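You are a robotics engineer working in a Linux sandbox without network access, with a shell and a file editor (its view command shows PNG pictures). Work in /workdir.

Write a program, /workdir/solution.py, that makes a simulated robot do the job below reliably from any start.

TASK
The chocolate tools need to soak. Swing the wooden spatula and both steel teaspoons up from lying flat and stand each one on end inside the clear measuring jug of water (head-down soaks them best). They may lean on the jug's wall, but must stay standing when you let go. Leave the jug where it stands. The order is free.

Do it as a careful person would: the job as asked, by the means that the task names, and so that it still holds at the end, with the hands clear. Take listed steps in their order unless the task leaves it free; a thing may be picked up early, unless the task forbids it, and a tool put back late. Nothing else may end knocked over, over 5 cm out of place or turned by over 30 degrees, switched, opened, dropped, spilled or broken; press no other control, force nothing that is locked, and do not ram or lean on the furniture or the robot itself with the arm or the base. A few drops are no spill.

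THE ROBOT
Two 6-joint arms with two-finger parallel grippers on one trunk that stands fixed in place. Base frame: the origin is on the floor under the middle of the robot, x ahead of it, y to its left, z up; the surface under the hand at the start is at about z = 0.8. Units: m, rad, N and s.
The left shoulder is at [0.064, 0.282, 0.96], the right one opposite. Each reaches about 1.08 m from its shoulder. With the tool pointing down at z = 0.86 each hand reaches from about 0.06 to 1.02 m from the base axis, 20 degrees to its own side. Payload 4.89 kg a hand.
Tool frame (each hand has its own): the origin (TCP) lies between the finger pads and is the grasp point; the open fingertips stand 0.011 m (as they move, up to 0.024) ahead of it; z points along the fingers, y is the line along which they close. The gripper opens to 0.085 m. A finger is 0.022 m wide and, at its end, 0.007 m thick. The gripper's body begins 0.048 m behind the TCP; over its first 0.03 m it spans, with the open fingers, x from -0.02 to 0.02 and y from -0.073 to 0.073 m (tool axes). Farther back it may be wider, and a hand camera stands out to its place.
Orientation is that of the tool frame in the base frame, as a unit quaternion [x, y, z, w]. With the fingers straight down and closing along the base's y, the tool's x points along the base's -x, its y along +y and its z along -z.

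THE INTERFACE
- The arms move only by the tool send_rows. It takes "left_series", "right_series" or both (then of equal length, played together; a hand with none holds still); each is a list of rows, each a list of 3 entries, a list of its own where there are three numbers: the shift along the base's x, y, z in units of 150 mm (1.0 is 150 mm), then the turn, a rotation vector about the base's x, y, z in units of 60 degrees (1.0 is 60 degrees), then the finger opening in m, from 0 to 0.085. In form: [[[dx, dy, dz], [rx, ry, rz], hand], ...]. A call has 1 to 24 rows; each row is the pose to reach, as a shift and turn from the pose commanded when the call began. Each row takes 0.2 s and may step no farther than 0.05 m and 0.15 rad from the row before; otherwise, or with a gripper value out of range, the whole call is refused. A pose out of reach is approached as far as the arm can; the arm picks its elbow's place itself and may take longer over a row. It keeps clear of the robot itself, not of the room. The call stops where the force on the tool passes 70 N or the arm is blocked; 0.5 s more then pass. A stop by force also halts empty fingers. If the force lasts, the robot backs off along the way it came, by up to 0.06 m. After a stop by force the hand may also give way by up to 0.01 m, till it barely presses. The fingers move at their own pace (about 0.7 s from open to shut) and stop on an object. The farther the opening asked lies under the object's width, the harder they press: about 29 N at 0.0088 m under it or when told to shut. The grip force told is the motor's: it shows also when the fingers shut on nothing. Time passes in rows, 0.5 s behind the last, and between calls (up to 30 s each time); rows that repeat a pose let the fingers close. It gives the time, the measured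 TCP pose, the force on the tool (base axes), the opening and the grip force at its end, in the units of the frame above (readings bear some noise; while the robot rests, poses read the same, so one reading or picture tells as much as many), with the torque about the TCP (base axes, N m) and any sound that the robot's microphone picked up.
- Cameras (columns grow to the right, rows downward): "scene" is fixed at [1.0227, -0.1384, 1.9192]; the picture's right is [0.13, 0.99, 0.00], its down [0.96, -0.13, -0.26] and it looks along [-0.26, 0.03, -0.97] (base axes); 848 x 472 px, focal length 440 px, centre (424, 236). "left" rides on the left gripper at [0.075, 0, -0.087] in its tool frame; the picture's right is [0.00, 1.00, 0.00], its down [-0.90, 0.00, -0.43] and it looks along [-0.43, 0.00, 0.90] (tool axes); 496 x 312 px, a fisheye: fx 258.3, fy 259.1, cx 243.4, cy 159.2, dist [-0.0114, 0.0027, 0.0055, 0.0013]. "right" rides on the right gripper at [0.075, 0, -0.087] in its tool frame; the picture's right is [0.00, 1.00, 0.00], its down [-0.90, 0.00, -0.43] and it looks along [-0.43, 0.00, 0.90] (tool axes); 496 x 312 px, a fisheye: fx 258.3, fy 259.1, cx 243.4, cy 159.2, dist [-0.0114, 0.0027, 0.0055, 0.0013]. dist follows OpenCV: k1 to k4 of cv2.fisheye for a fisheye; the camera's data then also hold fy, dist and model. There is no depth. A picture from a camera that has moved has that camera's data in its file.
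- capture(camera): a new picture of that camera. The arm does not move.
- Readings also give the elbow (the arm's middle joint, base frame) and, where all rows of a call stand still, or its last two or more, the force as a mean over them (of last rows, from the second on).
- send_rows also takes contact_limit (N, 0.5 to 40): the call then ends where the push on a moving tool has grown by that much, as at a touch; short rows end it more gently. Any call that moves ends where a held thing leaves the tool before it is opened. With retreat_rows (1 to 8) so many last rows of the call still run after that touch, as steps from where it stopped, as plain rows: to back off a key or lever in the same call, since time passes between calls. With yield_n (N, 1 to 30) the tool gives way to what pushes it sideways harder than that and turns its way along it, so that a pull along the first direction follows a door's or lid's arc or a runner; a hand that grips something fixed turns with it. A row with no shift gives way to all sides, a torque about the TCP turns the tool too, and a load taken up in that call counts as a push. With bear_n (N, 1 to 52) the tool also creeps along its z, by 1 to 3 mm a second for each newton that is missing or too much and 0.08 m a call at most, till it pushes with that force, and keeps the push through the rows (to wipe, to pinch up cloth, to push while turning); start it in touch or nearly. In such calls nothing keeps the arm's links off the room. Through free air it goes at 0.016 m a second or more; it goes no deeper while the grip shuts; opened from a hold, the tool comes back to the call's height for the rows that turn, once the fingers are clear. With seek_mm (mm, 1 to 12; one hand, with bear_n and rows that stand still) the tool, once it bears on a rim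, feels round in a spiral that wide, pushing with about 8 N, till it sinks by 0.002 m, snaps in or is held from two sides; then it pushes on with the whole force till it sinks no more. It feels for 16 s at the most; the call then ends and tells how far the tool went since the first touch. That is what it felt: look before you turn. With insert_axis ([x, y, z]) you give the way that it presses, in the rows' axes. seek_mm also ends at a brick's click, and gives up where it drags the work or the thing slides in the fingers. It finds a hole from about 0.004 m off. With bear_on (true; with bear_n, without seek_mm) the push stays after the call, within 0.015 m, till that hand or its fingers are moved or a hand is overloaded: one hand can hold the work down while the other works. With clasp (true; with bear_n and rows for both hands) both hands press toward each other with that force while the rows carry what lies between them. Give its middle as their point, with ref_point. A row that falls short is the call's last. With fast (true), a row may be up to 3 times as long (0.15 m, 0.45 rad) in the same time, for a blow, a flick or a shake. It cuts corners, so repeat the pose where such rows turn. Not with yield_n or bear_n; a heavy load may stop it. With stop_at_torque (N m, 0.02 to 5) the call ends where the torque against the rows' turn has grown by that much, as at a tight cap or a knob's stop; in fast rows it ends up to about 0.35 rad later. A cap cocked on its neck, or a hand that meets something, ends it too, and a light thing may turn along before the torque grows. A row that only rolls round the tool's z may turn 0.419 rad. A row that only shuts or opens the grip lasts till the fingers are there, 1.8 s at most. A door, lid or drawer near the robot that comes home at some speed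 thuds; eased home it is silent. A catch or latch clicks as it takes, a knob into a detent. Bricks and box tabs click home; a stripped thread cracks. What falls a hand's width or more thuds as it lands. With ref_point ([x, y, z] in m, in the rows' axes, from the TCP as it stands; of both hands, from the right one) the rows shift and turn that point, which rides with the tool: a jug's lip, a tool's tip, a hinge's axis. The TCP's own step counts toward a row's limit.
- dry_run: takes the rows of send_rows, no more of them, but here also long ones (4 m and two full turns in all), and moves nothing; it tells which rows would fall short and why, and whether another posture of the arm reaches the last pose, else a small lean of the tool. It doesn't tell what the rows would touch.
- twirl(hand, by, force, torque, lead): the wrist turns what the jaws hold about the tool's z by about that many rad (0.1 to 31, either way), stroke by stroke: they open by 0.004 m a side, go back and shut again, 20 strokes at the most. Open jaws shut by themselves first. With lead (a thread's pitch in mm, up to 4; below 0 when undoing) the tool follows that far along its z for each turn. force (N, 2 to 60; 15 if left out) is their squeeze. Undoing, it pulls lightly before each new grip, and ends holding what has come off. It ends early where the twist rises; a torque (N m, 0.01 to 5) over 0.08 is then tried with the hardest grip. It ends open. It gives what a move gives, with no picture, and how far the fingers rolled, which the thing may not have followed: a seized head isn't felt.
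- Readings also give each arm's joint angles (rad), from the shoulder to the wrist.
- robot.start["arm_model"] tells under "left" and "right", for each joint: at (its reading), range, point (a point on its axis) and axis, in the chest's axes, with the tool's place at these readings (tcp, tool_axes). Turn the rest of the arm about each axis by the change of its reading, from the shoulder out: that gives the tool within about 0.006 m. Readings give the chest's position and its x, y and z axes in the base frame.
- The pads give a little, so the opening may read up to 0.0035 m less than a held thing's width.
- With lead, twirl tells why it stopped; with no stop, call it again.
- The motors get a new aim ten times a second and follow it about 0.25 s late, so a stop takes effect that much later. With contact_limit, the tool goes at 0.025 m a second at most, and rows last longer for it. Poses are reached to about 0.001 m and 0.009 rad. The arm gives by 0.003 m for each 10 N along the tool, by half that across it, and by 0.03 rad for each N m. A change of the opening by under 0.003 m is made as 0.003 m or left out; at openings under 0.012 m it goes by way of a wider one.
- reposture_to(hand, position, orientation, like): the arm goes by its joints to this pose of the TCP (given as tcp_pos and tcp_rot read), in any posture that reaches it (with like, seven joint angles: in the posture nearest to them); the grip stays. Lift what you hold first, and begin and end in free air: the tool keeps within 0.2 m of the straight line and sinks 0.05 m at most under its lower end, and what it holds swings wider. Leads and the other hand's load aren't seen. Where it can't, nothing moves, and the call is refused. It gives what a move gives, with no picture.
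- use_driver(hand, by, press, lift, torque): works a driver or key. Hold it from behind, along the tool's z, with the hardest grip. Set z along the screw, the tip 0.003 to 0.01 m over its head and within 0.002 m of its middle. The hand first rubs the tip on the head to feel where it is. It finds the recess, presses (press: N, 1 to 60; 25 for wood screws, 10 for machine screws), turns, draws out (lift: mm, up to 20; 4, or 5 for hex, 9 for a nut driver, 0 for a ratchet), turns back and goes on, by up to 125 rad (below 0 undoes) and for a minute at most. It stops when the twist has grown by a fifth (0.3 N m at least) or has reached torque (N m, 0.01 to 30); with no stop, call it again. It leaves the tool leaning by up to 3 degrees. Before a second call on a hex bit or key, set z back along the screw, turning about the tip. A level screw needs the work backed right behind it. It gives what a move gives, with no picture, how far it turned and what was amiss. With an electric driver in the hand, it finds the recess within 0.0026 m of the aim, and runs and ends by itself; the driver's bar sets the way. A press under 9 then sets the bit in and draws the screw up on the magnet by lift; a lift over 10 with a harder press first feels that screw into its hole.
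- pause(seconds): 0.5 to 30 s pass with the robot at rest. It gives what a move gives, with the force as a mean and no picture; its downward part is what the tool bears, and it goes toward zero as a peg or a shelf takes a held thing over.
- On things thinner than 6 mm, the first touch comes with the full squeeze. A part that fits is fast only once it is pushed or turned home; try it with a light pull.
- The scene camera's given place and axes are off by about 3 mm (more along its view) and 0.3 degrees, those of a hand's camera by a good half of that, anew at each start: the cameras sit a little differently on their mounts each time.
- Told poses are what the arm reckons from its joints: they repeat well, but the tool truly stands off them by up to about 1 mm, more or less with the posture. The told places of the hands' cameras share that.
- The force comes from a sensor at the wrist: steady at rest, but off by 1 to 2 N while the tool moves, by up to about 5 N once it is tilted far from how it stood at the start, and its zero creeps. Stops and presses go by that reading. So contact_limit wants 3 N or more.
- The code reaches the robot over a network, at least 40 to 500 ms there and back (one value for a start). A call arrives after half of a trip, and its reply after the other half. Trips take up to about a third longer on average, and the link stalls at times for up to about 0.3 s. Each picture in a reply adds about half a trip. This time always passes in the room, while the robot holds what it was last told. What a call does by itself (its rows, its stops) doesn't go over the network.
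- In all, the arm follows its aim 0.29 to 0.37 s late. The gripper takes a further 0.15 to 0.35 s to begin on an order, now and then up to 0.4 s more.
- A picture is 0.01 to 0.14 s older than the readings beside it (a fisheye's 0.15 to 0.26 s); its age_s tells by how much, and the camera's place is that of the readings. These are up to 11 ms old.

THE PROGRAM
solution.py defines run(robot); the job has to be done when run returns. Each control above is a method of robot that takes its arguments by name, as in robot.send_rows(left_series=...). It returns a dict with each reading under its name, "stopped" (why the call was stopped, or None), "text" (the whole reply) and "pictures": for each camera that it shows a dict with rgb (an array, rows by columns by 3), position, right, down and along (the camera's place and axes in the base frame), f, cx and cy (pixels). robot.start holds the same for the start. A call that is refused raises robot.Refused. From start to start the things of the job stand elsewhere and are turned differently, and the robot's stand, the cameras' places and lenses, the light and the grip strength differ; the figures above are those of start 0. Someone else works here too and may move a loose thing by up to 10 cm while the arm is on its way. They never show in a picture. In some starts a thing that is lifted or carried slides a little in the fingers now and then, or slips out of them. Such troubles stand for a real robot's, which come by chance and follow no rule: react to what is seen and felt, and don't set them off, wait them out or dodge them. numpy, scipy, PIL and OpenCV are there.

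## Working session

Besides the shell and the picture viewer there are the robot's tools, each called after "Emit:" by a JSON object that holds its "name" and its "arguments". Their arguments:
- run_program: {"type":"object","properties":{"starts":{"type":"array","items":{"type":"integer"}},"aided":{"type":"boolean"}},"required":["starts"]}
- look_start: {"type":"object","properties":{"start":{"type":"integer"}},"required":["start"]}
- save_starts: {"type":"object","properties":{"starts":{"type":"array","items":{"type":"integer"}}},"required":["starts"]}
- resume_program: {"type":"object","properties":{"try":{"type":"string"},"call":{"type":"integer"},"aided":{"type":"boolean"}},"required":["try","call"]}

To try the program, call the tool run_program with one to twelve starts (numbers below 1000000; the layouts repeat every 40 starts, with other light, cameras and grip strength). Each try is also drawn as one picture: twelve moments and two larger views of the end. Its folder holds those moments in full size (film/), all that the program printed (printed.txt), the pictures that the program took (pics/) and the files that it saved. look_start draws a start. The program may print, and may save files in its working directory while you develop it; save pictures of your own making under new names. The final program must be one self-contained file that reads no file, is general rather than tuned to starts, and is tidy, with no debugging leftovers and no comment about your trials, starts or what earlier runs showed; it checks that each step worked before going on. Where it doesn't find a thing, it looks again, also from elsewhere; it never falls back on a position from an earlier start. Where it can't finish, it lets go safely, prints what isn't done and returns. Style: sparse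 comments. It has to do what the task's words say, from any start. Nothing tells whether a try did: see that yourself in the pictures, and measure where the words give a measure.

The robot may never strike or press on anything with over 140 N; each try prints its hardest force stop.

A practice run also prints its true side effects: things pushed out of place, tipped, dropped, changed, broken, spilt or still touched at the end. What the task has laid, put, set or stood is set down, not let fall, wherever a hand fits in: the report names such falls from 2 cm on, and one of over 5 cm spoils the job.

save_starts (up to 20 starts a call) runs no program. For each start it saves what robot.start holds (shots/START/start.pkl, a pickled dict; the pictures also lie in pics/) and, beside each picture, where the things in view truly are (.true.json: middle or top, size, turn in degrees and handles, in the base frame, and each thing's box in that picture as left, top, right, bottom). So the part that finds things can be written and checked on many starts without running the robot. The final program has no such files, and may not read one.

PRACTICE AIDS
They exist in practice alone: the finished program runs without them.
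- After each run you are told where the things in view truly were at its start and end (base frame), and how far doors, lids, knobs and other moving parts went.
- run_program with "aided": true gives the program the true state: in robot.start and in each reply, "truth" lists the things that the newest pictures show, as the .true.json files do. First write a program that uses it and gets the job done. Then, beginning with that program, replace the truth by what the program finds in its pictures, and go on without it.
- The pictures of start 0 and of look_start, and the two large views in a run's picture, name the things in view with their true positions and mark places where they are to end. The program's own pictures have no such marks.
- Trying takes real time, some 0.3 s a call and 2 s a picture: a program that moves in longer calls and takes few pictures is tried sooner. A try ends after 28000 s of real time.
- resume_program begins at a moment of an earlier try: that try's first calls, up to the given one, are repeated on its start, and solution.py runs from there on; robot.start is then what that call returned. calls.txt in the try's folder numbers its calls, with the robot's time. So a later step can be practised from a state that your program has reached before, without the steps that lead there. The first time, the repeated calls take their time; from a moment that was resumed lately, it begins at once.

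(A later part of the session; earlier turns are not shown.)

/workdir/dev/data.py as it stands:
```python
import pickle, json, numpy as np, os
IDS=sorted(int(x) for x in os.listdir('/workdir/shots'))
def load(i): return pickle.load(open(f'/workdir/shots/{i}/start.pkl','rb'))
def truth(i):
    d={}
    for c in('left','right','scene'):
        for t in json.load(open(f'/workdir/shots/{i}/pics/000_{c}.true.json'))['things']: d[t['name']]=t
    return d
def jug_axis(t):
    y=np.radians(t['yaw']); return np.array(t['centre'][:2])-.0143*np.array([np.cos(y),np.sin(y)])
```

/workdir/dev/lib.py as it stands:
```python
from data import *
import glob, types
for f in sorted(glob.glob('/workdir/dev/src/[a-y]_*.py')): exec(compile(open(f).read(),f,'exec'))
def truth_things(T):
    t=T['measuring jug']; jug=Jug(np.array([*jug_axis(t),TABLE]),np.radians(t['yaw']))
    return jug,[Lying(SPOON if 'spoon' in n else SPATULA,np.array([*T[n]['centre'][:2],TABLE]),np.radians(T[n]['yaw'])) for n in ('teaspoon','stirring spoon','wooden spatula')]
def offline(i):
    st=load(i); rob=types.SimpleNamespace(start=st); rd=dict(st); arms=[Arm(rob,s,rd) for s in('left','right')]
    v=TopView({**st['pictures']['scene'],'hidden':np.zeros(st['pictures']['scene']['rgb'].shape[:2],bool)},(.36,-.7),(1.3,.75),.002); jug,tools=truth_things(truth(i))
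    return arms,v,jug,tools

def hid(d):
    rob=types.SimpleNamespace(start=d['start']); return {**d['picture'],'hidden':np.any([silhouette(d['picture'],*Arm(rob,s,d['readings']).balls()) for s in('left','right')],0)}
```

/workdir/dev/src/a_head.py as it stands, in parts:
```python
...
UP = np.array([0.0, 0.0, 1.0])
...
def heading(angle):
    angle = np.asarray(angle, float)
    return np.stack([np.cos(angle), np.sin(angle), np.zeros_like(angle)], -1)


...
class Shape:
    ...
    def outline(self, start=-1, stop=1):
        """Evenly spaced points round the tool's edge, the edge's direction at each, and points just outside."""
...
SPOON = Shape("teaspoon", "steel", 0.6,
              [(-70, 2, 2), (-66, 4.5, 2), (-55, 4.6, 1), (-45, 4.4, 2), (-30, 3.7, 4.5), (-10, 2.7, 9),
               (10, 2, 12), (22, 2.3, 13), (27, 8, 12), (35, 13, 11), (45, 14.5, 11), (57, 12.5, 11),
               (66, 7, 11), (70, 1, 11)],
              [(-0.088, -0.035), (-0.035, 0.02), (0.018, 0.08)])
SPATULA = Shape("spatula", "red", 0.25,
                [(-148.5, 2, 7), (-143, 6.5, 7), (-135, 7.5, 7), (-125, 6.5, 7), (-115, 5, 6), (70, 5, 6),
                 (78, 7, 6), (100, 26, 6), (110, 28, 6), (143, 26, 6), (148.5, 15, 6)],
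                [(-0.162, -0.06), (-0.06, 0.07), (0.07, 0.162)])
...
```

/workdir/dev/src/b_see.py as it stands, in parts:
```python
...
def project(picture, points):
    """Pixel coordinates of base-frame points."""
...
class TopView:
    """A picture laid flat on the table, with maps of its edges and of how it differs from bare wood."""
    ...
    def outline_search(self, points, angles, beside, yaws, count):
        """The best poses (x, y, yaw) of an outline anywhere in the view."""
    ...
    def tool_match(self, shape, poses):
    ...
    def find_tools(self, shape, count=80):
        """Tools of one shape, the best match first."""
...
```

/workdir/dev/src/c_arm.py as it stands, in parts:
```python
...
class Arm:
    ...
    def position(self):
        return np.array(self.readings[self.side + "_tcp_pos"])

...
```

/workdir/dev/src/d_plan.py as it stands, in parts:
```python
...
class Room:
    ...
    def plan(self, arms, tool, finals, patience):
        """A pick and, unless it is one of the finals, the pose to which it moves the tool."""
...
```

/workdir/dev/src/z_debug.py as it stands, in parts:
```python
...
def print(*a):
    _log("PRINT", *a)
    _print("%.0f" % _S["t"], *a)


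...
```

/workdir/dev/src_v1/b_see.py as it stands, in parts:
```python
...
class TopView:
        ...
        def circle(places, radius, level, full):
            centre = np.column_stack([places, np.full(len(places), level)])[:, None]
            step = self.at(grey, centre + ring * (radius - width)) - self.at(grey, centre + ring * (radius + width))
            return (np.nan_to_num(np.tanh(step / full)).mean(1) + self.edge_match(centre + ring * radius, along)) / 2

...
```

```bash
cd /workdir/runs; cat > ../dev/t32.py <<'E'
import glob,re,sys
for d in sorted(glob.glob('/workdir/runs/'+sys.argv[1]+'*')):
    print('==',d[-12:]); L=open(d+'/log.txt').read().split('\n'); last=''
    for i,l in enumerate(L):
        if 'PIC' in l and 'rake_in/overlook' in l:
            print('  before',' '.join('%s(%s y%s)'%m for m in re.findall(r'([LR])\[(.*?), 0.80\d\] y(\S+)',l)))
        if re.search(r'rows \S*rake_in [lr] ',l):
            print('    ',l[:120]); last='r'
        if 'PLAN' in l: plan=l
        if last=='r' and 'PIC' in l:
            print('  after ',' '.join('%s(%s y%s)'%m for m in re.findall(r'([LR])\[(.*?), 0.80\d\] y(\S+)',l)),plan[12:70]); last=''
E
python ../dev/t32.py 026
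```

```text
== 026_start160
  before L(1.071, 0.168 y-134) R(1.075, -0.215 y5)
  before L(1.071, 0.168 y-134) R(1.075, -0.215 y5)
      130.9   rows _forced_next/rake_in l 21 [1.0039, 0.1557, 0.9397] gap 0.0115 F [-3.1, 1.7, -1.2]  
      134.5   rows _forced_next/rake_in l 14 [0.9342, 0.1448, 0.9398] gap 0.0115 F [-2.4, 2.3, -2.3]  
  after  L(1.052, 0.164 y-126) R(1.075, -0.215 y5) [Grip(left u-0.040 tilt48 rev0 skew10 c0.47), None] 0.0s
  before L(1.052, 0.164 y-126) R(1.075, -0.215 y5)
  before L(1.052, 0.164 y-126) R(1.075, -0.215 y5)
  before L(1.052, 0.164 y-126) R(1.075, -0.215 y5)
      322.7   rows _forced_next/rake_in r 21 [1.0267, -0.2297, 0.9399] gap 0.0115 F [-2.6, -4.3, 2.5]  
      326.5   rows _forced_next/rake_in r 15 [0.9604, -0.2506, 0.9399] gap 0.0115 F [-1.2, -3.7, 0.4]  
  after  L(1.052, 0.164 y-126) R(1.033, -0.206 y-21) [Grip(right u-0.040 tilt48 rev0 skew0 c0.40), None] 0.1s
  before L(1.052, 0.164 y-126) R(1.033, -0.206 y-21)
      396.6   rows _forced_next/rake_in r 20 [0.9721, -0.2252, 0.9443] gap 0.0115 F [-1.8, -3.2, 2.5]  
      400.4   rows _forced_next/rake_in r 15 [0.9057, -0.2472, 0.9436] gap 0.0115 F [-1.0, -3.6, 1.0]  
  after  L(1.052, 0.164 y-126) R(1.008, -0.217 y-37) [Grip(right u-0.040 tilt56 rev0 skew-10 c0.52), None] 0.0s
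== 026_start161
  before L(1.082, 0.175 y-124) R(0.942, -0.148 y146)
       62.8   rows _forced_next/rake_in l 20 [0.9887, 0.177, 0.9401] gap 0.0117 F [0.9, 2.9, -0.3]  
       66.6   rows _forced_next/rake_in l 14 [0.9194, 0.1802, 0.9395] gap 0.0117 F [1.2, 2.7, -1.4]  
  after  L(1.058, 0.181 y-103) R(0.942, -0.148 y146) [Grip(left u-0.040 tilt48 rev0 skew0 c0.40), None] 0.1s
  before L(1.058, 0.181 y-103) R(0.822, 0.026, 0.872] y-176 t79 z[0.801, 0.943] W[0.746, 0.302 y-23)
      253.9   rows _forced_next/rake_in l 20 [0.9583, 0.1824, 0.9438] gap 0.0117 F [0.6, 2.9, -0.3]  
      258.0   rows _forced_next/rake_in l 15 [0.8886, 0.1846, 0.9432] gap 0.0117 F [1.2, 3.0, -1.3]  
  after  L(1.022, 0.176 y-92) R(0.822, 0.026, 0.872] y-176 t79 z[0.801, 0.943] W[0.742, 0.3 y-33) [Grip(left u-0.040 tilt56 rev0 skew-10 c0.54), None] 0.0s
  before L(1.022, 0.176 y-92) R(0.822, 0.026, 0.872] y-176 t79 z[0.801, 0.943] W[0.742, 0.3 y-33)
      340.7   rows _forced_next/rake_in l 21 [0.9147, 0.1797, 0.9433] gap 0.0117 F [0.5, 2.8, 0.2]  
      344.8   rows _forced_next/rake_in l 15 [0.8448, 0.1831, 0.9431] gap 0.0117 F [1.1, 2.8, -0.9]  
  after  L(0.977, 0.171 y-89) R(0.822, 0.026, 0.872] y-176 t79 z[0.801, 0.943] W[0.742, 0.303 y-33) [Grip(left u-0.040 tilt56 rev0 skew0 c0.46), None] 0.0s
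== 026_start163
  before L(0.85, 0.317 y-54) R(1.05, -0.157 y-33)
  before L(0.85, 0.317 y-54) R(1.05, -0.157 y-33)
  before L(0.851, 0.317 y-52) R(1.05, -0.157 y-33)
  before L(0.784, -0.29, 0.872] y179 t107 z[0.803, 0.941] J[0.746, -0.274, 0.872] y82 t0 z[0.8, 0.945] R[1.05, -0.157 y-33)
      826.4   rows _forced_next/rake_in l 20 [0.9705, -0.1138, 0.9685] gap 0.0122 F [-0.8, -3.9, 2.0]  
      832.7   rows _forced_next/rake_in l 23 [0.8762, -0.0583, 0.9681] gap 0.0122 F [0.3, -4.0, 1.0]  
  after  L(0.784, -0.29, 0.872] y179 t107 z[0.803, 0.941] J[0.746, -0.274, 0.872] y82 t0 z[0.8, 0.945] R[0.986, -0.099 y-50) [Grip(left u-0.090 tilt56 rev0 skew0 c0.90), None] 0.0s
== 026_start168
  before L(1.059, 0.123 y32) R(1.055, -0.235 y171)
      113.4   rows _forced_next/rake_in r 21 [0.9882, -0.2975, 0.9406] gap 0.0116 F [-0.2, 0.0, 0.3]  
      117.0   rows _forced_next/rake_in r 14 [0.939, -0.3464, 0.9397] gap 0.0116 F [0.1, 1.1, -1.2]  
  after  L(1.059, 0.123 y32) R(1.043, -0.252 y152) [Grip(right u-0.040 tilt48 rev0 skew0 c0.44), None] 0.1s
  before L(1.059, 0.123 y32) R(1.043, -0.252 y152)
      195.1   rows _forced_next/rake_in l 20 [1.0007, 0.1241, 0.9405] gap 0.0116 F [-2.2, -2.1, 0.6]  
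      199.0   rows _forced_next/rake_in l 15 [0.9306, 0.1238, 0.9404] gap 0.0116 F [-1.2, -0.8, -1.0]  
  after  L(1.044, 0.108 y59) R(1.043, -0.252 y152) [Grip(left u-0.040 tilt48 rev0 skew-20 c0.62), None] 0.0s
  before L(1.044, 0.108 y59) R(1.043, -0.252 y152)
      277.0   rows _forced_next/rake_in r 20 [0.9627, -0.3133, 0.9396] gap 0.0116 F [0.1, 0.5, -1.1]  
      280.9   rows _forced_next/rake_in r 15 [0.9077, -0.3568, 0.939] gap 0.0116 F [-0.4, 0.7, -1.4]  
  after  L(1.044, 0.108 y59) R(1.023, -0.271 y141) [Grip(right u-0.040 tilt48 rev0 skew20 c0.65), None] 0.0s
  before L(1.044, 0.108 y59) R(0.738, -0.136, 0.872] y-166 t78 z[0.802, 0.942] W[0.766, 0.399 y60)
      463.1   rows _forced_next/rake_in l 20 [0.9602, 0.1102, 0.9395] gap 0.0116 F [-1.5, -1.4, -0.5]  
      467.0   rows _forced_next/rake_in l 15 [0.8904, 0.1103, 0.9396] gap 0.0116 F [-1.5, -1.4, -0.8]  
  after  L(1.013, 0.12 y63) R(0.738, -0.136, 0.872] y-166 t78 z[0.802, 0.942] W[0.773, 0.391 y40) [Grip(left u-0.040 tilt48 rev0 skew-20 c0.62), None] 0.0s
  before L(1.013, 0.12 y63) R(0.738, -0.136, 0.872] y-166 t78 z[0.802, 0.942] W[0.773, 0.391 y40)
      545.7   rows _forced_next/rake_in l 20 [0.9306, 0.1138, 0.9405] gap 0.0116 F [-2.3, -1.7, 0.2]  
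      549.5   rows _forced_next/rake_in l 15 [0.861, 0.1073, 0.9407] gap 0.0116 F [-1.2, -1.2, -1.3]  
  after  L(0.985, 0.13 y73) R(0.738, -0.136, 0.872] y-166 t78 z[0.802, 0.942] W[0.772, 0.391 y40) [Grip(left u-0.040 tilt48 rev0 skew0 c0.40), None] 0.0s
== 026_start169
  before L(1.031, 0.115 y173) R(0.963, -0.218 y-131)
       59.6   rows _forced_next/rake_in l 20 [0.9867, 0.1153, 0.9402] gap 0.0117 F [-2.0, -1.0, 0.5]  
       63.4   rows _forced_next/rake_in l 15 [0.9173, 0.1156, 0.9407] gap 0.0117 F [-1.6, -1.3, -0.4]  
  after  L(1.027, 0.116 y172) R(0.963, -0.218 y-131) [Grip(left u-0.040 tilt48 rev0 skew0 c0.40), None] 0.0s
  before L(1.027, 0.116 y172) R(0.815, -0.09, 0.872] y-159 t79 z[0.801, 0.943] W[0.728, 0.246 y-70)
      226.2   rows _forced_next/rake_in l 21 [0.9813, 0.112, 0.9395] gap 0.0117 F [-2.4, -1.4, 0.5]  
      229.7   rows _forced_next/rake_in l 14 [0.9117, 0.105, 0.9397] gap 0.0117 F [-2.2, -1.3, -0.5]  
  after  L(1.019, 0.115 y172) R(0.815, -0.09, 0.872] y-159 t79 z[0.801, 0.943] W[0.729, 0.248 y-70) [Grip(left u-0.040 tilt48 rev0 skew0 c0.40), None] 0.0s
  before L(1.019, 0.115 y172) R(0.815, -0.09, 0.872] y-159 t79 z[0.801, 0.943] W[0.729, 0.248 y-70)
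      297.4   rows _forced_next/rake_in l 21 [0.9751, 0.111, 0.94] gap 0.0117 F [-2.6, -1.3, 0.3]  
      301.0   rows _forced_next/rake_in l 14 [0.9047, 0.1047, 0.9403] gap 0.0117 F [-2.0, -1.1, -0.5]  
  after  L(1.012, 0.115 y171) R(0.815, -0.09, 0.872] y-159 t79 z[0.801, 0.943] W[0.731, 0.25 y-70) [Grip(left u-0.040 tilt48 rev0 skew0 c0.40), None] 0.0s
  before L(1.012, 0.115 y171)
  before L(1.012, 0.115 y171)
  before L(1.012, 0.115 y171)
== 026_start170
  before L(1.024, 0.247 y-19) R(1.042, -0.11 y-58)
       55.9   rows _forced_next/rake_in r 20 [0.9796, -0.1866, 0.9442] gap 0.0115 F [0.3, -0.3, 0.8]  
       59.5   rows _forced_next/rake_in r 14 [0.9363, -0.2414, 0.9433] gap 0.0115 F [2.0, 0.0, -1.1]  
  after  L(1.024, 0.247 y-19) R(1.026, -0.131 y-43) [Grip(right u-0.040 tilt56 rev0 skew-10 c0.47), None] 0.2s
  before L(0.851, -0.151, 0.872] y141 t77 z[0.802, 0.941] J[0.826, -0.117, 0.872] y79 t0 z[0.8, 0.945] R[1.026, -0.131 y-43)
      201.7   rows _forced_next/rake_in r 21 [0.9563, -0.2123, 0.9435] gap 0.0115 F [1.2, -0.2, 0.9]  
      205.3   rows _forced_next/rake_in r 14 [0.9121, -0.2659, 0.9428] gap 0.0115 F [1.0, 0.5, -1.5]  
  after  L(0.851, -0.151, 0.872] y141 t77 z[0.802, 0.941] J[0.826, -0.117, 0.872] y79 t0 z[0.8, 0.945] R[1.001, -0.166 y-32) [Grip(right u-0.040 tilt56 rev0 skew0 c0.45), None] 0.0s
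== 026_start173
  before L(0.868, 0.117 y-51) R(1.109, -0.274 y-162)
  before L(0.868, 0.117 y-51) R(1.109, -0.274 y-162)
      153.1   rows _forced_next/rake_in r 20 [1.0667, -0.285, 0.9405] gap 0.0117 F [-0.1, 3.8, -1.9]  
      156.7   rows _forced_next/rake_in r 14 [0.999, -0.3016, 0.94] gap 0.0117 F [0.8, 3.2, -2.6]  
  after  L(0.868, 0.117 y-51) R(1.104, -0.275 y-161) [Grip(right u-0.040 tilt48 rev0 skew0 c0.40), None] 0.0s
  before L(0.672, -0.215, 0.872] y141 t78 z[0.802, 0.942] J[0.653, -0.205, 0.872] y-50 t0 z[0.8, 0.945] R[1.104, -0.275 y-161)
  before L(0.672, -0.216, 0.872] y140 t78 z[0.802, 0.942] J[0.653, -0.205, 0.872] y-50 t0 z[0.8, 0.945] R[1.104, -0.275 y-161)
  before L(0.672, -0.216, 0.872] y140 t78 z[0.802, 0.942] J[0.653, -0.205, 0.872] y-50 t0 z[0.8, 0.945] R[1.104, -0.275 y-161)
  before L(0.672, -0.216, 0.872] y140 t78 z[0.802, 0.942] J[0.653, -0.205, 0.872] y-50 t0 z[0.8, 0.945] R[1.104, -0.275 y-161)
== 026_start176
```

```bash
cd /workdir/dev; cat > t33.py <<'E'
from lib import *
import pickle,sys
tiles=[]
for n in (1,14,15,11,25):
    d=pickle.load(open(f'../runs/026_start176/c{n:03d}.pkl','rb'))
    c=np.array([1.084,0.099,0.8])
    v=TopView(hid(d),c-0.12,c+0.12,0.001)
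    print(n,[(t.position[:2].round(3),round(np.degrees(t.yaw)),round(t.score,2)) for t in v.find_tools(SPOON,30)[:2]])
    st=np.nan_to_num(v.maps['steel']); e=np.hypot(*v.edges)
    tiles.append(np.vstack([v.rgb,np.repeat(np.uint8(st*255)[...,None],3,2),np.repeat(np.uint8(np.clip(e,0,1)*255)[...,None],3,2)]))
cv2.imwrite('z.png',cv2.resize(np.hstack(tiles),None,fx=1.3,fy=1.3)[...,::-1])
E
OMP_NUM_THREADS=1 python t33.py
```

```text
1 [(array([1.073, 0.099]), -174, np.float64(0.75)), (array([1.078, 0.014]), -175, np.float64(0.36))]
14 [(array([1.078, 0.097]), -175, np.float64(0.51)), (array([ 1.158, -0.025]), 138, np.float64(0.34))]
15 [(array([1.091, 0.074]), 35, np.float64(0.31)), (array([1.115, 0.099]), 31, np.float64(0.26))]
11 [(array([1.   , 0.002]), 9, np.float64(0.33)), (array([1.086, 0.015]), -175, np.float64(0.29))]
25 [(array([1.077, 0.097]), -175, np.float64(0.53)), (array([1.073, 0.015]), -178, np.float64(0.35))]
```

View /workdir/dev/z.png

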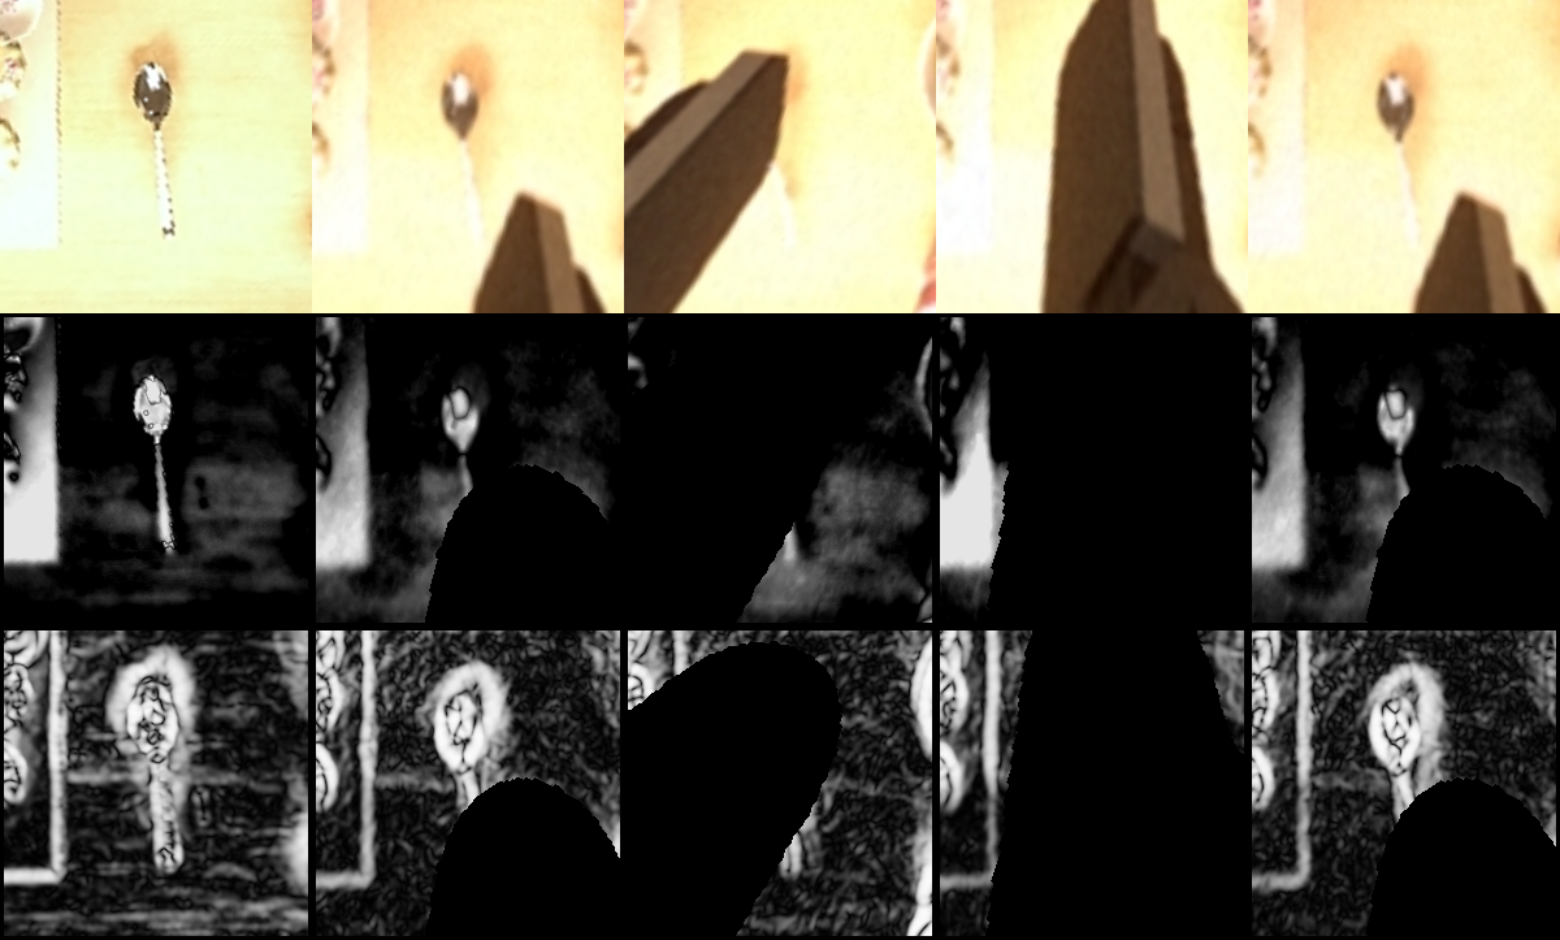

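```bash
cd /workdir/dev; cat > t34.py <<'E'
from lib import *
import pickle,sys
for n in (1,4,9,20):
    d=pickle.load(open(f'../runs/026_start176/c{n:03d}.pkl','rb'))
    v=TopView(hid(d),(0.36,-0.7),(1.3,0.75),0.002); shape=SPOON
    poses=v.outline_search(*shape.outline(), np.arange(0, 2 * np.pi, 0.007 / shape.end), 1000)
    near=np.flatnonzero(np.hypot(poses[:,0]-1.073,poses[:,1]-0.099)<0.03)
    print(n,[(i,poses[i].round(3),v.tool_match(shape,poses[i:i+1]).round(2)) for i in near])
E
OMP_NUM_THREADS=1 python t34.py; cat evalsee.py | head -60; ls ../shots | wc -l
```

```text
1 [(np.int64(98), array([1.076, 0.098, 3.3  ]), array([0.67])), (np.int64(185), array([1.056, 0.106, 3.2  ]), array([0.12]))]
4 [(np.int64(121), array([1.076, 0.098, 3.3  ]), array([0.66])), (np.int64(162), array([1.052, 0.106, 3.2  ]), array([0.1]))]
9 [(np.int64(123), array([1.076, 0.098, 3.3  ]), array([0.66])), (np.int64(156), array([1.052, 0.106, 3.2  ]), array([0.1]))]
20 [(np.int64(122), array([1.076, 0.098, 3.3  ]), array([0.66])), (np.int64(165), array([1.056, 0.102, 3.1  ]), array([0.25]))]
import sys,time
from data import *
exec(open('src/a_head.py').read()+open('src/b_see.py').read())
what=sys.argv[1]; rows=[]
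for i in IDS:
    pic=load(i)['pictures']['scene']; T=truth(i); t0=time.time()
    v=TopView(pic,(.36,-.7),(1.3,.75),.002); t1=time.time()
    if what=='jug':
        f=v.find_jug(); t=T['measuring jug']
        e=[np.linalg.norm(j.position[:2]-jug_axis(t)) for j in f]
        good=[j.score for j,x in zip(f,e) if x<.02]; bad=[(j.score,j.position) for j,x in zip(f,e) if x>.03]+[(0,[0,0])]
        rows.append((i,max(good or [0]),bad[0][0],min(e)*1000,abs(np.degrees(wrap(f[0].yaw-np.radians(t['yaw'])))),*bad[0][1][:2]))
    else:
        sh=SPOON if what=='spoon' else SPATULA
        f=v.find_tools(sh); ts=[t for t in T.values() if what in t['name']]
        used=set()
        for t in ts:
            e=[np.linalg.norm(j.position[:2]-t['centre'][:2]) for j in f]; k=int(np.argmin(e)); used.add(k)
            bad=[j for j in f if min(np.linalg.norm(j.position[:2]-x['centre'][:2]) for x in ts)>.03]+[Lying(sh,np.zeros(3),0,0)]
            rows.append((i,f[k].score*(e[k]<.02),bad[0].score,e[k]*1000,abs(np.degrees(wrap(f[k].yaw-np.radians(t['yaw'])))),*bad[0].position[:2]))
np.set_printoptions(precision=2,suppress=True,linewidth=150)
r=np.array(rows); print('time',t1-t0,time.time()-t1,'n',len(r)); print('id good bad err yawerr badxy')
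print(np.percentile(r[:,1:5],[0,5,50,95,100],axis=0))
print(r[np.argsort(r[:,1])[:5]]); print(r[np.argsort(-r[:,2])[:4]]); print(r[np.argsort(-r[:,4])[:4]])
80
```

Emit:
{"name": "save_starts", "arguments": {"starts": [200,201,202,203,204,205,206,207,208,209,210,211,212,213,214,215,216,217,218,219]}}

```text
shots/200: start.pkl, pics/000_scene.true.json, pics/000_right.true.json, pics/000_left.true.json
shots/201: start.pkl, pics/000_scene.true.json, pics/000_right.true.json, pics/000_left.true.json
shots/202: start.pkl, pics/000_scene.true.json, pics/000_right.true.json, pics/000_left.true.json
shots/203: start.pkl, pics/000_scene.true.json, pics/000_right.true.json, pics/000_left.true.json
shots/204: start.pkl, pics/000_scene.true.json, pics/000_right.true.json, pics/000_left.true.json
shots/205: start.pkl, pics/000_scene.true.json, pics/000_right.true.json, pics/000_left.true.json
shots/206: start.pkl, pics/000_scene.true.json, pics/000_right.true.json, pics/000_left.true.json
shots/207: start.pkl, pics/000_scene.true.json, pics/000_right.true.json, pics/000_left.true.json
shots/208: start.pkl, pics/000_scene.true.json, pics/000_right.true.json, pics/000_left.true.json
shots/209: start.pkl, pics/000_scene.true.json, pics/000_right.true.json, pics/000_left.true.json
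shots/210: start.pkl, pics/000_scene.true.json, pics/000_right.true.json, pics/000_left.true.json
shots/211: start.pkl, pics/000_scene.true.json, pics/000_right.true.json, pics/000_left.true.json
shots/212: start.pkl, pics/000_scene.true.json, pics/000_right.true.json, pics/000_left.true.json
shots/213: start.pkl, pics/000_scene.true.json, pics/000_right.true.json, pics/000_left.true.json
shots/214: start.pkl, pics/000_scene.true.json, pics/000_right.true.json, pics/000_left.true.json
shots/215: start.pkl, pics/000_scene.true.json, pics/000_right.true.json, pics/000_left.true.json
shots/216: start.pkl, pics/000_scene.true.json, pics/000_right.true.json, pics/000_left.true.json
shots/217: start.pkl, pics/000_scene.true.json, pics/000_right.true.json, pics/000_left.true.json
shots/218: start.pkl, pics/000_scene.true.json, pics/000_right.true.json, pics/000_left.true.json
shots/219: start.pkl, pics/000_scene.true.json, pics/000_right.true.json, pics/000_left.true.json
```

Emit:
{"name": "save_starts", "arguments": {"starts": [220,221,222,223,224,225,226,227,228,229,260,261,262,263,264,265,266,267,268,269]}}

```text
shots/220: start.pkl, pics/000_scene.true.json, pics/000_right.true.json, pics/000_left.true.json
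shots/221: start.pkl, pics/000_scene.true.json, pics/000_right.true.json, pics/000_left.true.json
shots/222: start.pkl, pics/000_scene.true.json, pics/000_right.true.json, pics/000_left.true.json
shots/223: start.pkl, pics/000_scene.true.json, pics/000_right.true.json, pics/000_left.true.json
shots/224: start.pkl, pics/000_scene.true.json, pics/000_right.true.json, pics/000_left.true.json
shots/225: start.pkl, pics/000_scene.true.json, pics/000_right.true.json, pics/000_left.true.json
shots/226: start.pkl, pics/000_scene.true.json, pics/000_right.true.json, pics/000_left.true.json
shots/227: start.pkl, pics/000_scene.true.json, pics/000_right.true.json, pics/000_left.true.json
shots/228: start.pkl, pics/000_scene.true.json, pics/000_right.true.json, pics/000_left.true.json
shots/229: start.pkl, pics/000_scene.true.json, pics/000_right.true.json, pics/000_left.true.json
shots/260: start.pkl, pics/000_scene.true.json, pics/000_right.true.json, pics/000_left.true.json
shots/261: start.pkl, pics/000_scene.true.json, pics/000_right.true.json, pics/000_left.true.json
shots/262: start.pkl, pics/000_scene.true.json, pics/000_right.true.json, pics/000_left.true.json
shots/263: start.pkl, pics/000_scene.true.json, pics/000_right.true.json, pics/000_left.true.json
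shots/264: start.pkl, pics/000_scene.true.json, pics/000_right.true.json, pics/000_left.true.json
shots/265: start.pkl, pics/000_scene.true.json, pics/000_right.true.json, pics/000_left.true.json
shots/266: start.pkl, pics/000_scene.true.json, pics/000_right.true.json, pics/000_left.true.json
shots/267: start.pkl, pics/000_scene.true.json, pics/000_right.true.json, pics/000_left.true.json
shots/268: start.pkl, pics/000_scene.true.json, pics/000_right.true.json, pics/000_left.true.json
shots/269: start.pkl, pics/000_scene.true.json, pics/000_right.true.json, pics/000_left.true.json
```

```bash
cd /workdir/dev; cat data.py; ls ../shots | sort -n | tr '\n' ' '
```

```text
import pickle, json, numpy as np, os
IDS=sorted(int(x) for x in os.listdir('/workdir/shots'))
def load(i): return pickle.load(open(f'/workdir/shots/{i}/start.pkl','rb'))
def truth(i):
    d={}
    for c in('left','right','scene'):
        for t in json.load(open(f'/workdir/shots/{i}/pics/000_{c}.true.json'))['things']: d[t['name']]=t
    return d
def jug_axis(t):
    y=np.radians(t['yaw']); return np.array(t['centre'][:2])-.0143*np.array([np.cos(y),np.sin(y)])
0 1 2 3 4 5 6 7 8 9 10 11 12 13 14 15 16 17 18 19 40 41 42 43 44 45 46 47 48 49 50 51 52 53 54 55 56 57 58 59 80 81 82 83 84 85 86 87 88 89 90 91 92 93 94 95 96 97 98 99 120 121 122 123 124 125 126 127 128 129 130 131 132 133 134 135 136 137 138 139 200 201 202 203 204 205 206 207 208 209 210 211 212 213 214 215 216 217 218 219 220 221 222 223 224 225 226 227 228 229 260 261 262 263 264 265 266 267 268 269 
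```

```bash
cd /workdir/dev; cat > t35.py <<'E'
from lib import *
import pickle,sys,time
rows=[]
for i in IDS[int(sys.argv[1])::2]:
    arms,v,jug,tools=offline(i)
    for shape in (SPOON,SPATULA):
        poses=v.outline_search(*shape.outline(), np.arange(0, 2 * np.pi, 0.007 / shape.end), 500)
        t0=time.time()
        quick=np.maximum(*[np.concatenate([v.tool_match(shape,p+[0,0,f]) for p in np.array_split(poses,5)]) for f in (0,np.pi)])
        dt=time.time()-t0
        order=np.argsort(-quick)
        for t in tools:
            if t.shape is shape:
                d=np.hypot(*(poses[:,:2]-t.position[:2]).T); ok=(d<0.02)&(np.abs(np.sin(poses[:,2]-t.yaw))<0.2)
                r=np.flatnonzero(ok); q=np.flatnonzero(ok[order])
                rows.append((i,shape is SPOON,r[0] if len(r) else 999,q[0] if len(q) else 999,quick[ok].max() if ok.any() else 0,dt))
pickle.dump(rows,open(f'r{sys.argv[1]}.pkl','wb'))
E
export OMP_NUM_THREADS=1 OPENBLAS_NUM_THREADS=1; python t35.py 0 & python t35.py 1; wait; python - <<'E'
import pickle,numpy as np
np.set_printoptions(precision=2,suppress=True,linewidth=150)
r=np.array(pickle.load(open('r0.pkl','rb'))+pickle.load(open('r1.pkl','rb')),float)
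for s in (1,0):
    x=r[r[:,1]==s]; print(len(x),np.percentile(x[:,2:],[0,50,90,97,100],axis=0)); print(x[np.argsort(-x[:,2])[:8]]); print(x[np.argsort(-x[:,3])[:6]])
E
```

```text
240 [[ 0.    0.    0.42  0.29]
 [ 1.    1.    0.72  0.42]
 [ 8.    1.    0.81  0.46]
 [20.49  1.    0.84  0.48]
 [86.    5.    0.89  0.61]]
[[261.     1.    86.     0.     0.73   0.44]
 [ 89.     1.    60.     1.     0.48   0.41]
 [211.     1.    46.     0.     0.63   0.44]
 [222.     1.    37.     5.     0.46   0.5 ]
 [ 48.     1.    34.     0.     0.59   0.41]
 [222.     1.    23.     1.     0.54   0.5 ]
 [ 15.     1.    22.     4.     0.42   0.42]
 [269.     1.    21.     1.     0.68   0.42]]
[[222.     1.    37.     5.     0.46   0.5 ]
 [ 15.     1.    22.     4.     0.42   0.42]
 [  3.     1.     5.     2.     0.52   0.43]
 [  0.     1.     3.     1.     0.7    0.42]
 [ 12.     1.     1.     1.     0.63   0.32]
 [ 14.     1.     5.     1.     0.61   0.61]]
120 [[ 0.    0.    0.39  0.14]
 [ 0.    0.    0.64  0.21]
 [ 0.1   0.    0.73  0.24]
 [ 6.43  0.    0.77  0.26]
 [15.    0.    0.82  0.31]]
[[ 88.     0.    15.     0.     0.62   0.15]
 [ 57.     0.    13.     0.     0.43   0.22]
 [ 89.     0.     7.     0.     0.41   0.21]
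 [123.     0.     7.     0.     0.65   0.22]
 [ 83.     0.     6.     0.     0.39   0.21]
 [  0.     0.     5.     0.     0.59   0.21]
 [206.     0.     2.     0.     0.64   0.26]
 [134.     0.     2.     0.     0.53   0.23]]
[[ 0.    0.    5.    0.    0.59  0.21]
 [ 2.    0.    0.    0.    0.7   0.21]
 [ 4.    0.    0.    0.    0.69  0.22]
 [ 6.    0.    0.    0.    0.55  0.21]
 [ 8.    0.    0.    0.    0.63  0.21]
 [10.    0.    0.    0.    0.7   0.21]]
```

```bash
cd /workdir/dev; cat > t36.py <<'E'
from lib import *
import pickle,sys
ims=[]
for n in (27,28,29):
    d=pickle.load(open(f'../runs/026_start176/c{n:03d}.pkl','rb')); p=d['picture']; im=p['rgb'].copy()
    im=cv2.resize(im,None,fx=2,fy=2)
    jug=np.array([.716,-.158,.8])
    for side,col in ((-2.266,(255,0,0)),(0.126,(0,255,0)),(2.221,(0,0,255))):
        uv=project(p,(jug+0.054*heading(side)+0.145*UP)[None])[0]*2
        cv2.circle(im,tuple(int(c) for c in uv),8,col,1)
    ims.append(im[50:600,200:800])
cv2.imwrite('z.png',np.hstack(ims)[...,::-1])
E
OMP_NUM_THREADS=1 python t36.py
```

```text
(no output)
```

View /workdir/dev/z.png

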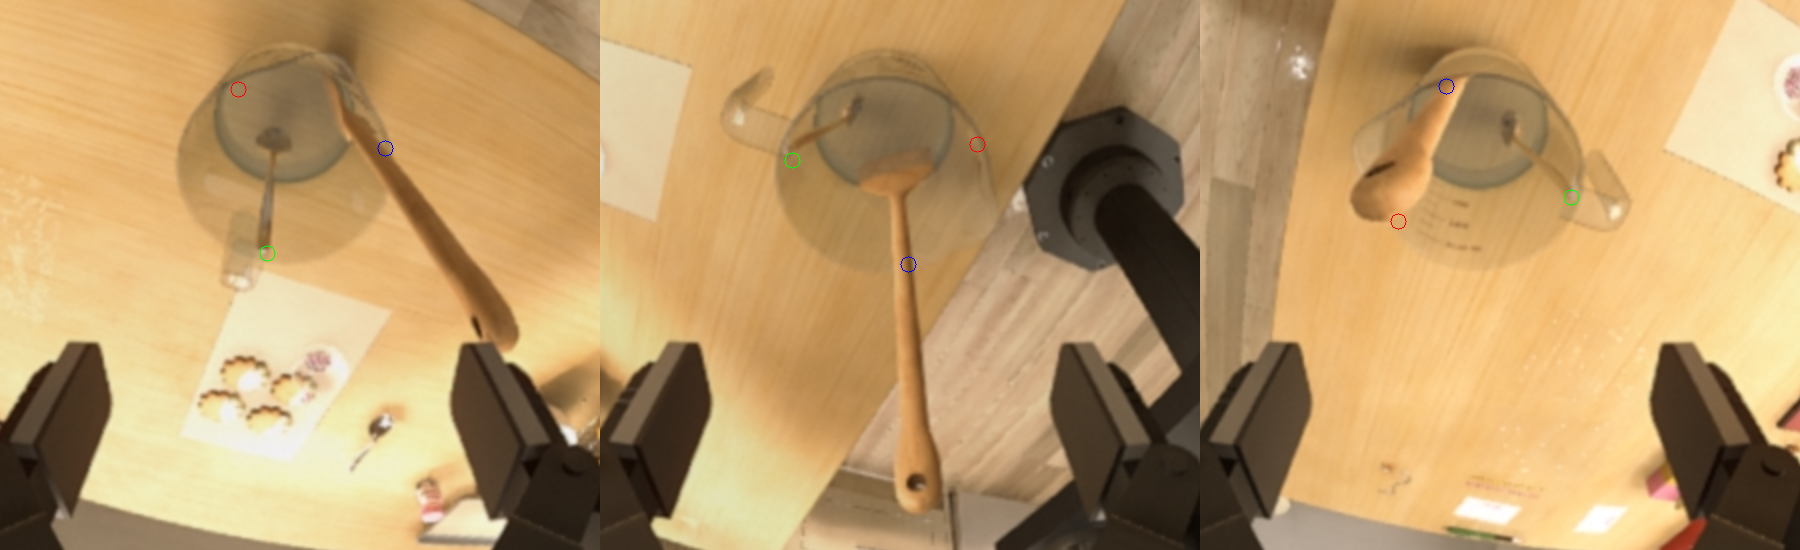

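```bash
cd /workdir/dev; cp -r src src_v7; cat ed.py; cat t31.py
```

```text
def sub(p,*pairs):
    p='/workdir/dev/src/'+p
    s=open(p).read()
    for a,b in pairs:
        assert s.count(a)==1,(p,a,s.count(a))
        s=s.replace(a,b)
    open(p,'w').write(s)
from lib import *
import sys,time
rng=np.random.default_rng(0); tot=Counter()
for i in range(20):
    arms,v,jug,tools=offline(i)
    for tool in tools[:2]:
        arm=min(arms,key=lambda a:np.linalg.norm(a.base-tool.position)); d0=np.hypot(*(tool.position-arm.base)[:2])
        if d0<0.98: continue
        res=[]
        room=Room(v,jug,[],[tool]+[o for o in tools if o is not tool])
        for k in range(6):
            way=rng.uniform(-.6,.6); dist=0.05+0.01*k
            t=Lying(SPOON,tool.position+dist*heading(way),tool.yaw); d=np.hypot(*(t.position-arm.base)[:2])
            if d<1.07: continue
            R=[(r.cost+g.cost,a.side[0],g.station,round(np.degrees(g.tilt)),r) for a in arms for g in raking_grips() if (r:=room.rake(a,g,t))]
            if R:
                b=min(R,key=lambda x:x[0]); res.append('%.3f: %s u%.3f t%d c%.1f L%.2f'%(d,b[1],b[2],b[3],b[4].cost,np.linalg.norm(b[4].stroke)))
            else: res.append('%.3f: NONE'%d)
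        print(i,'rel %4.0f'%(np.degrees(wrap(tool.yaw-bearing(tool.position-arm.base)))),res,flush=True)
```

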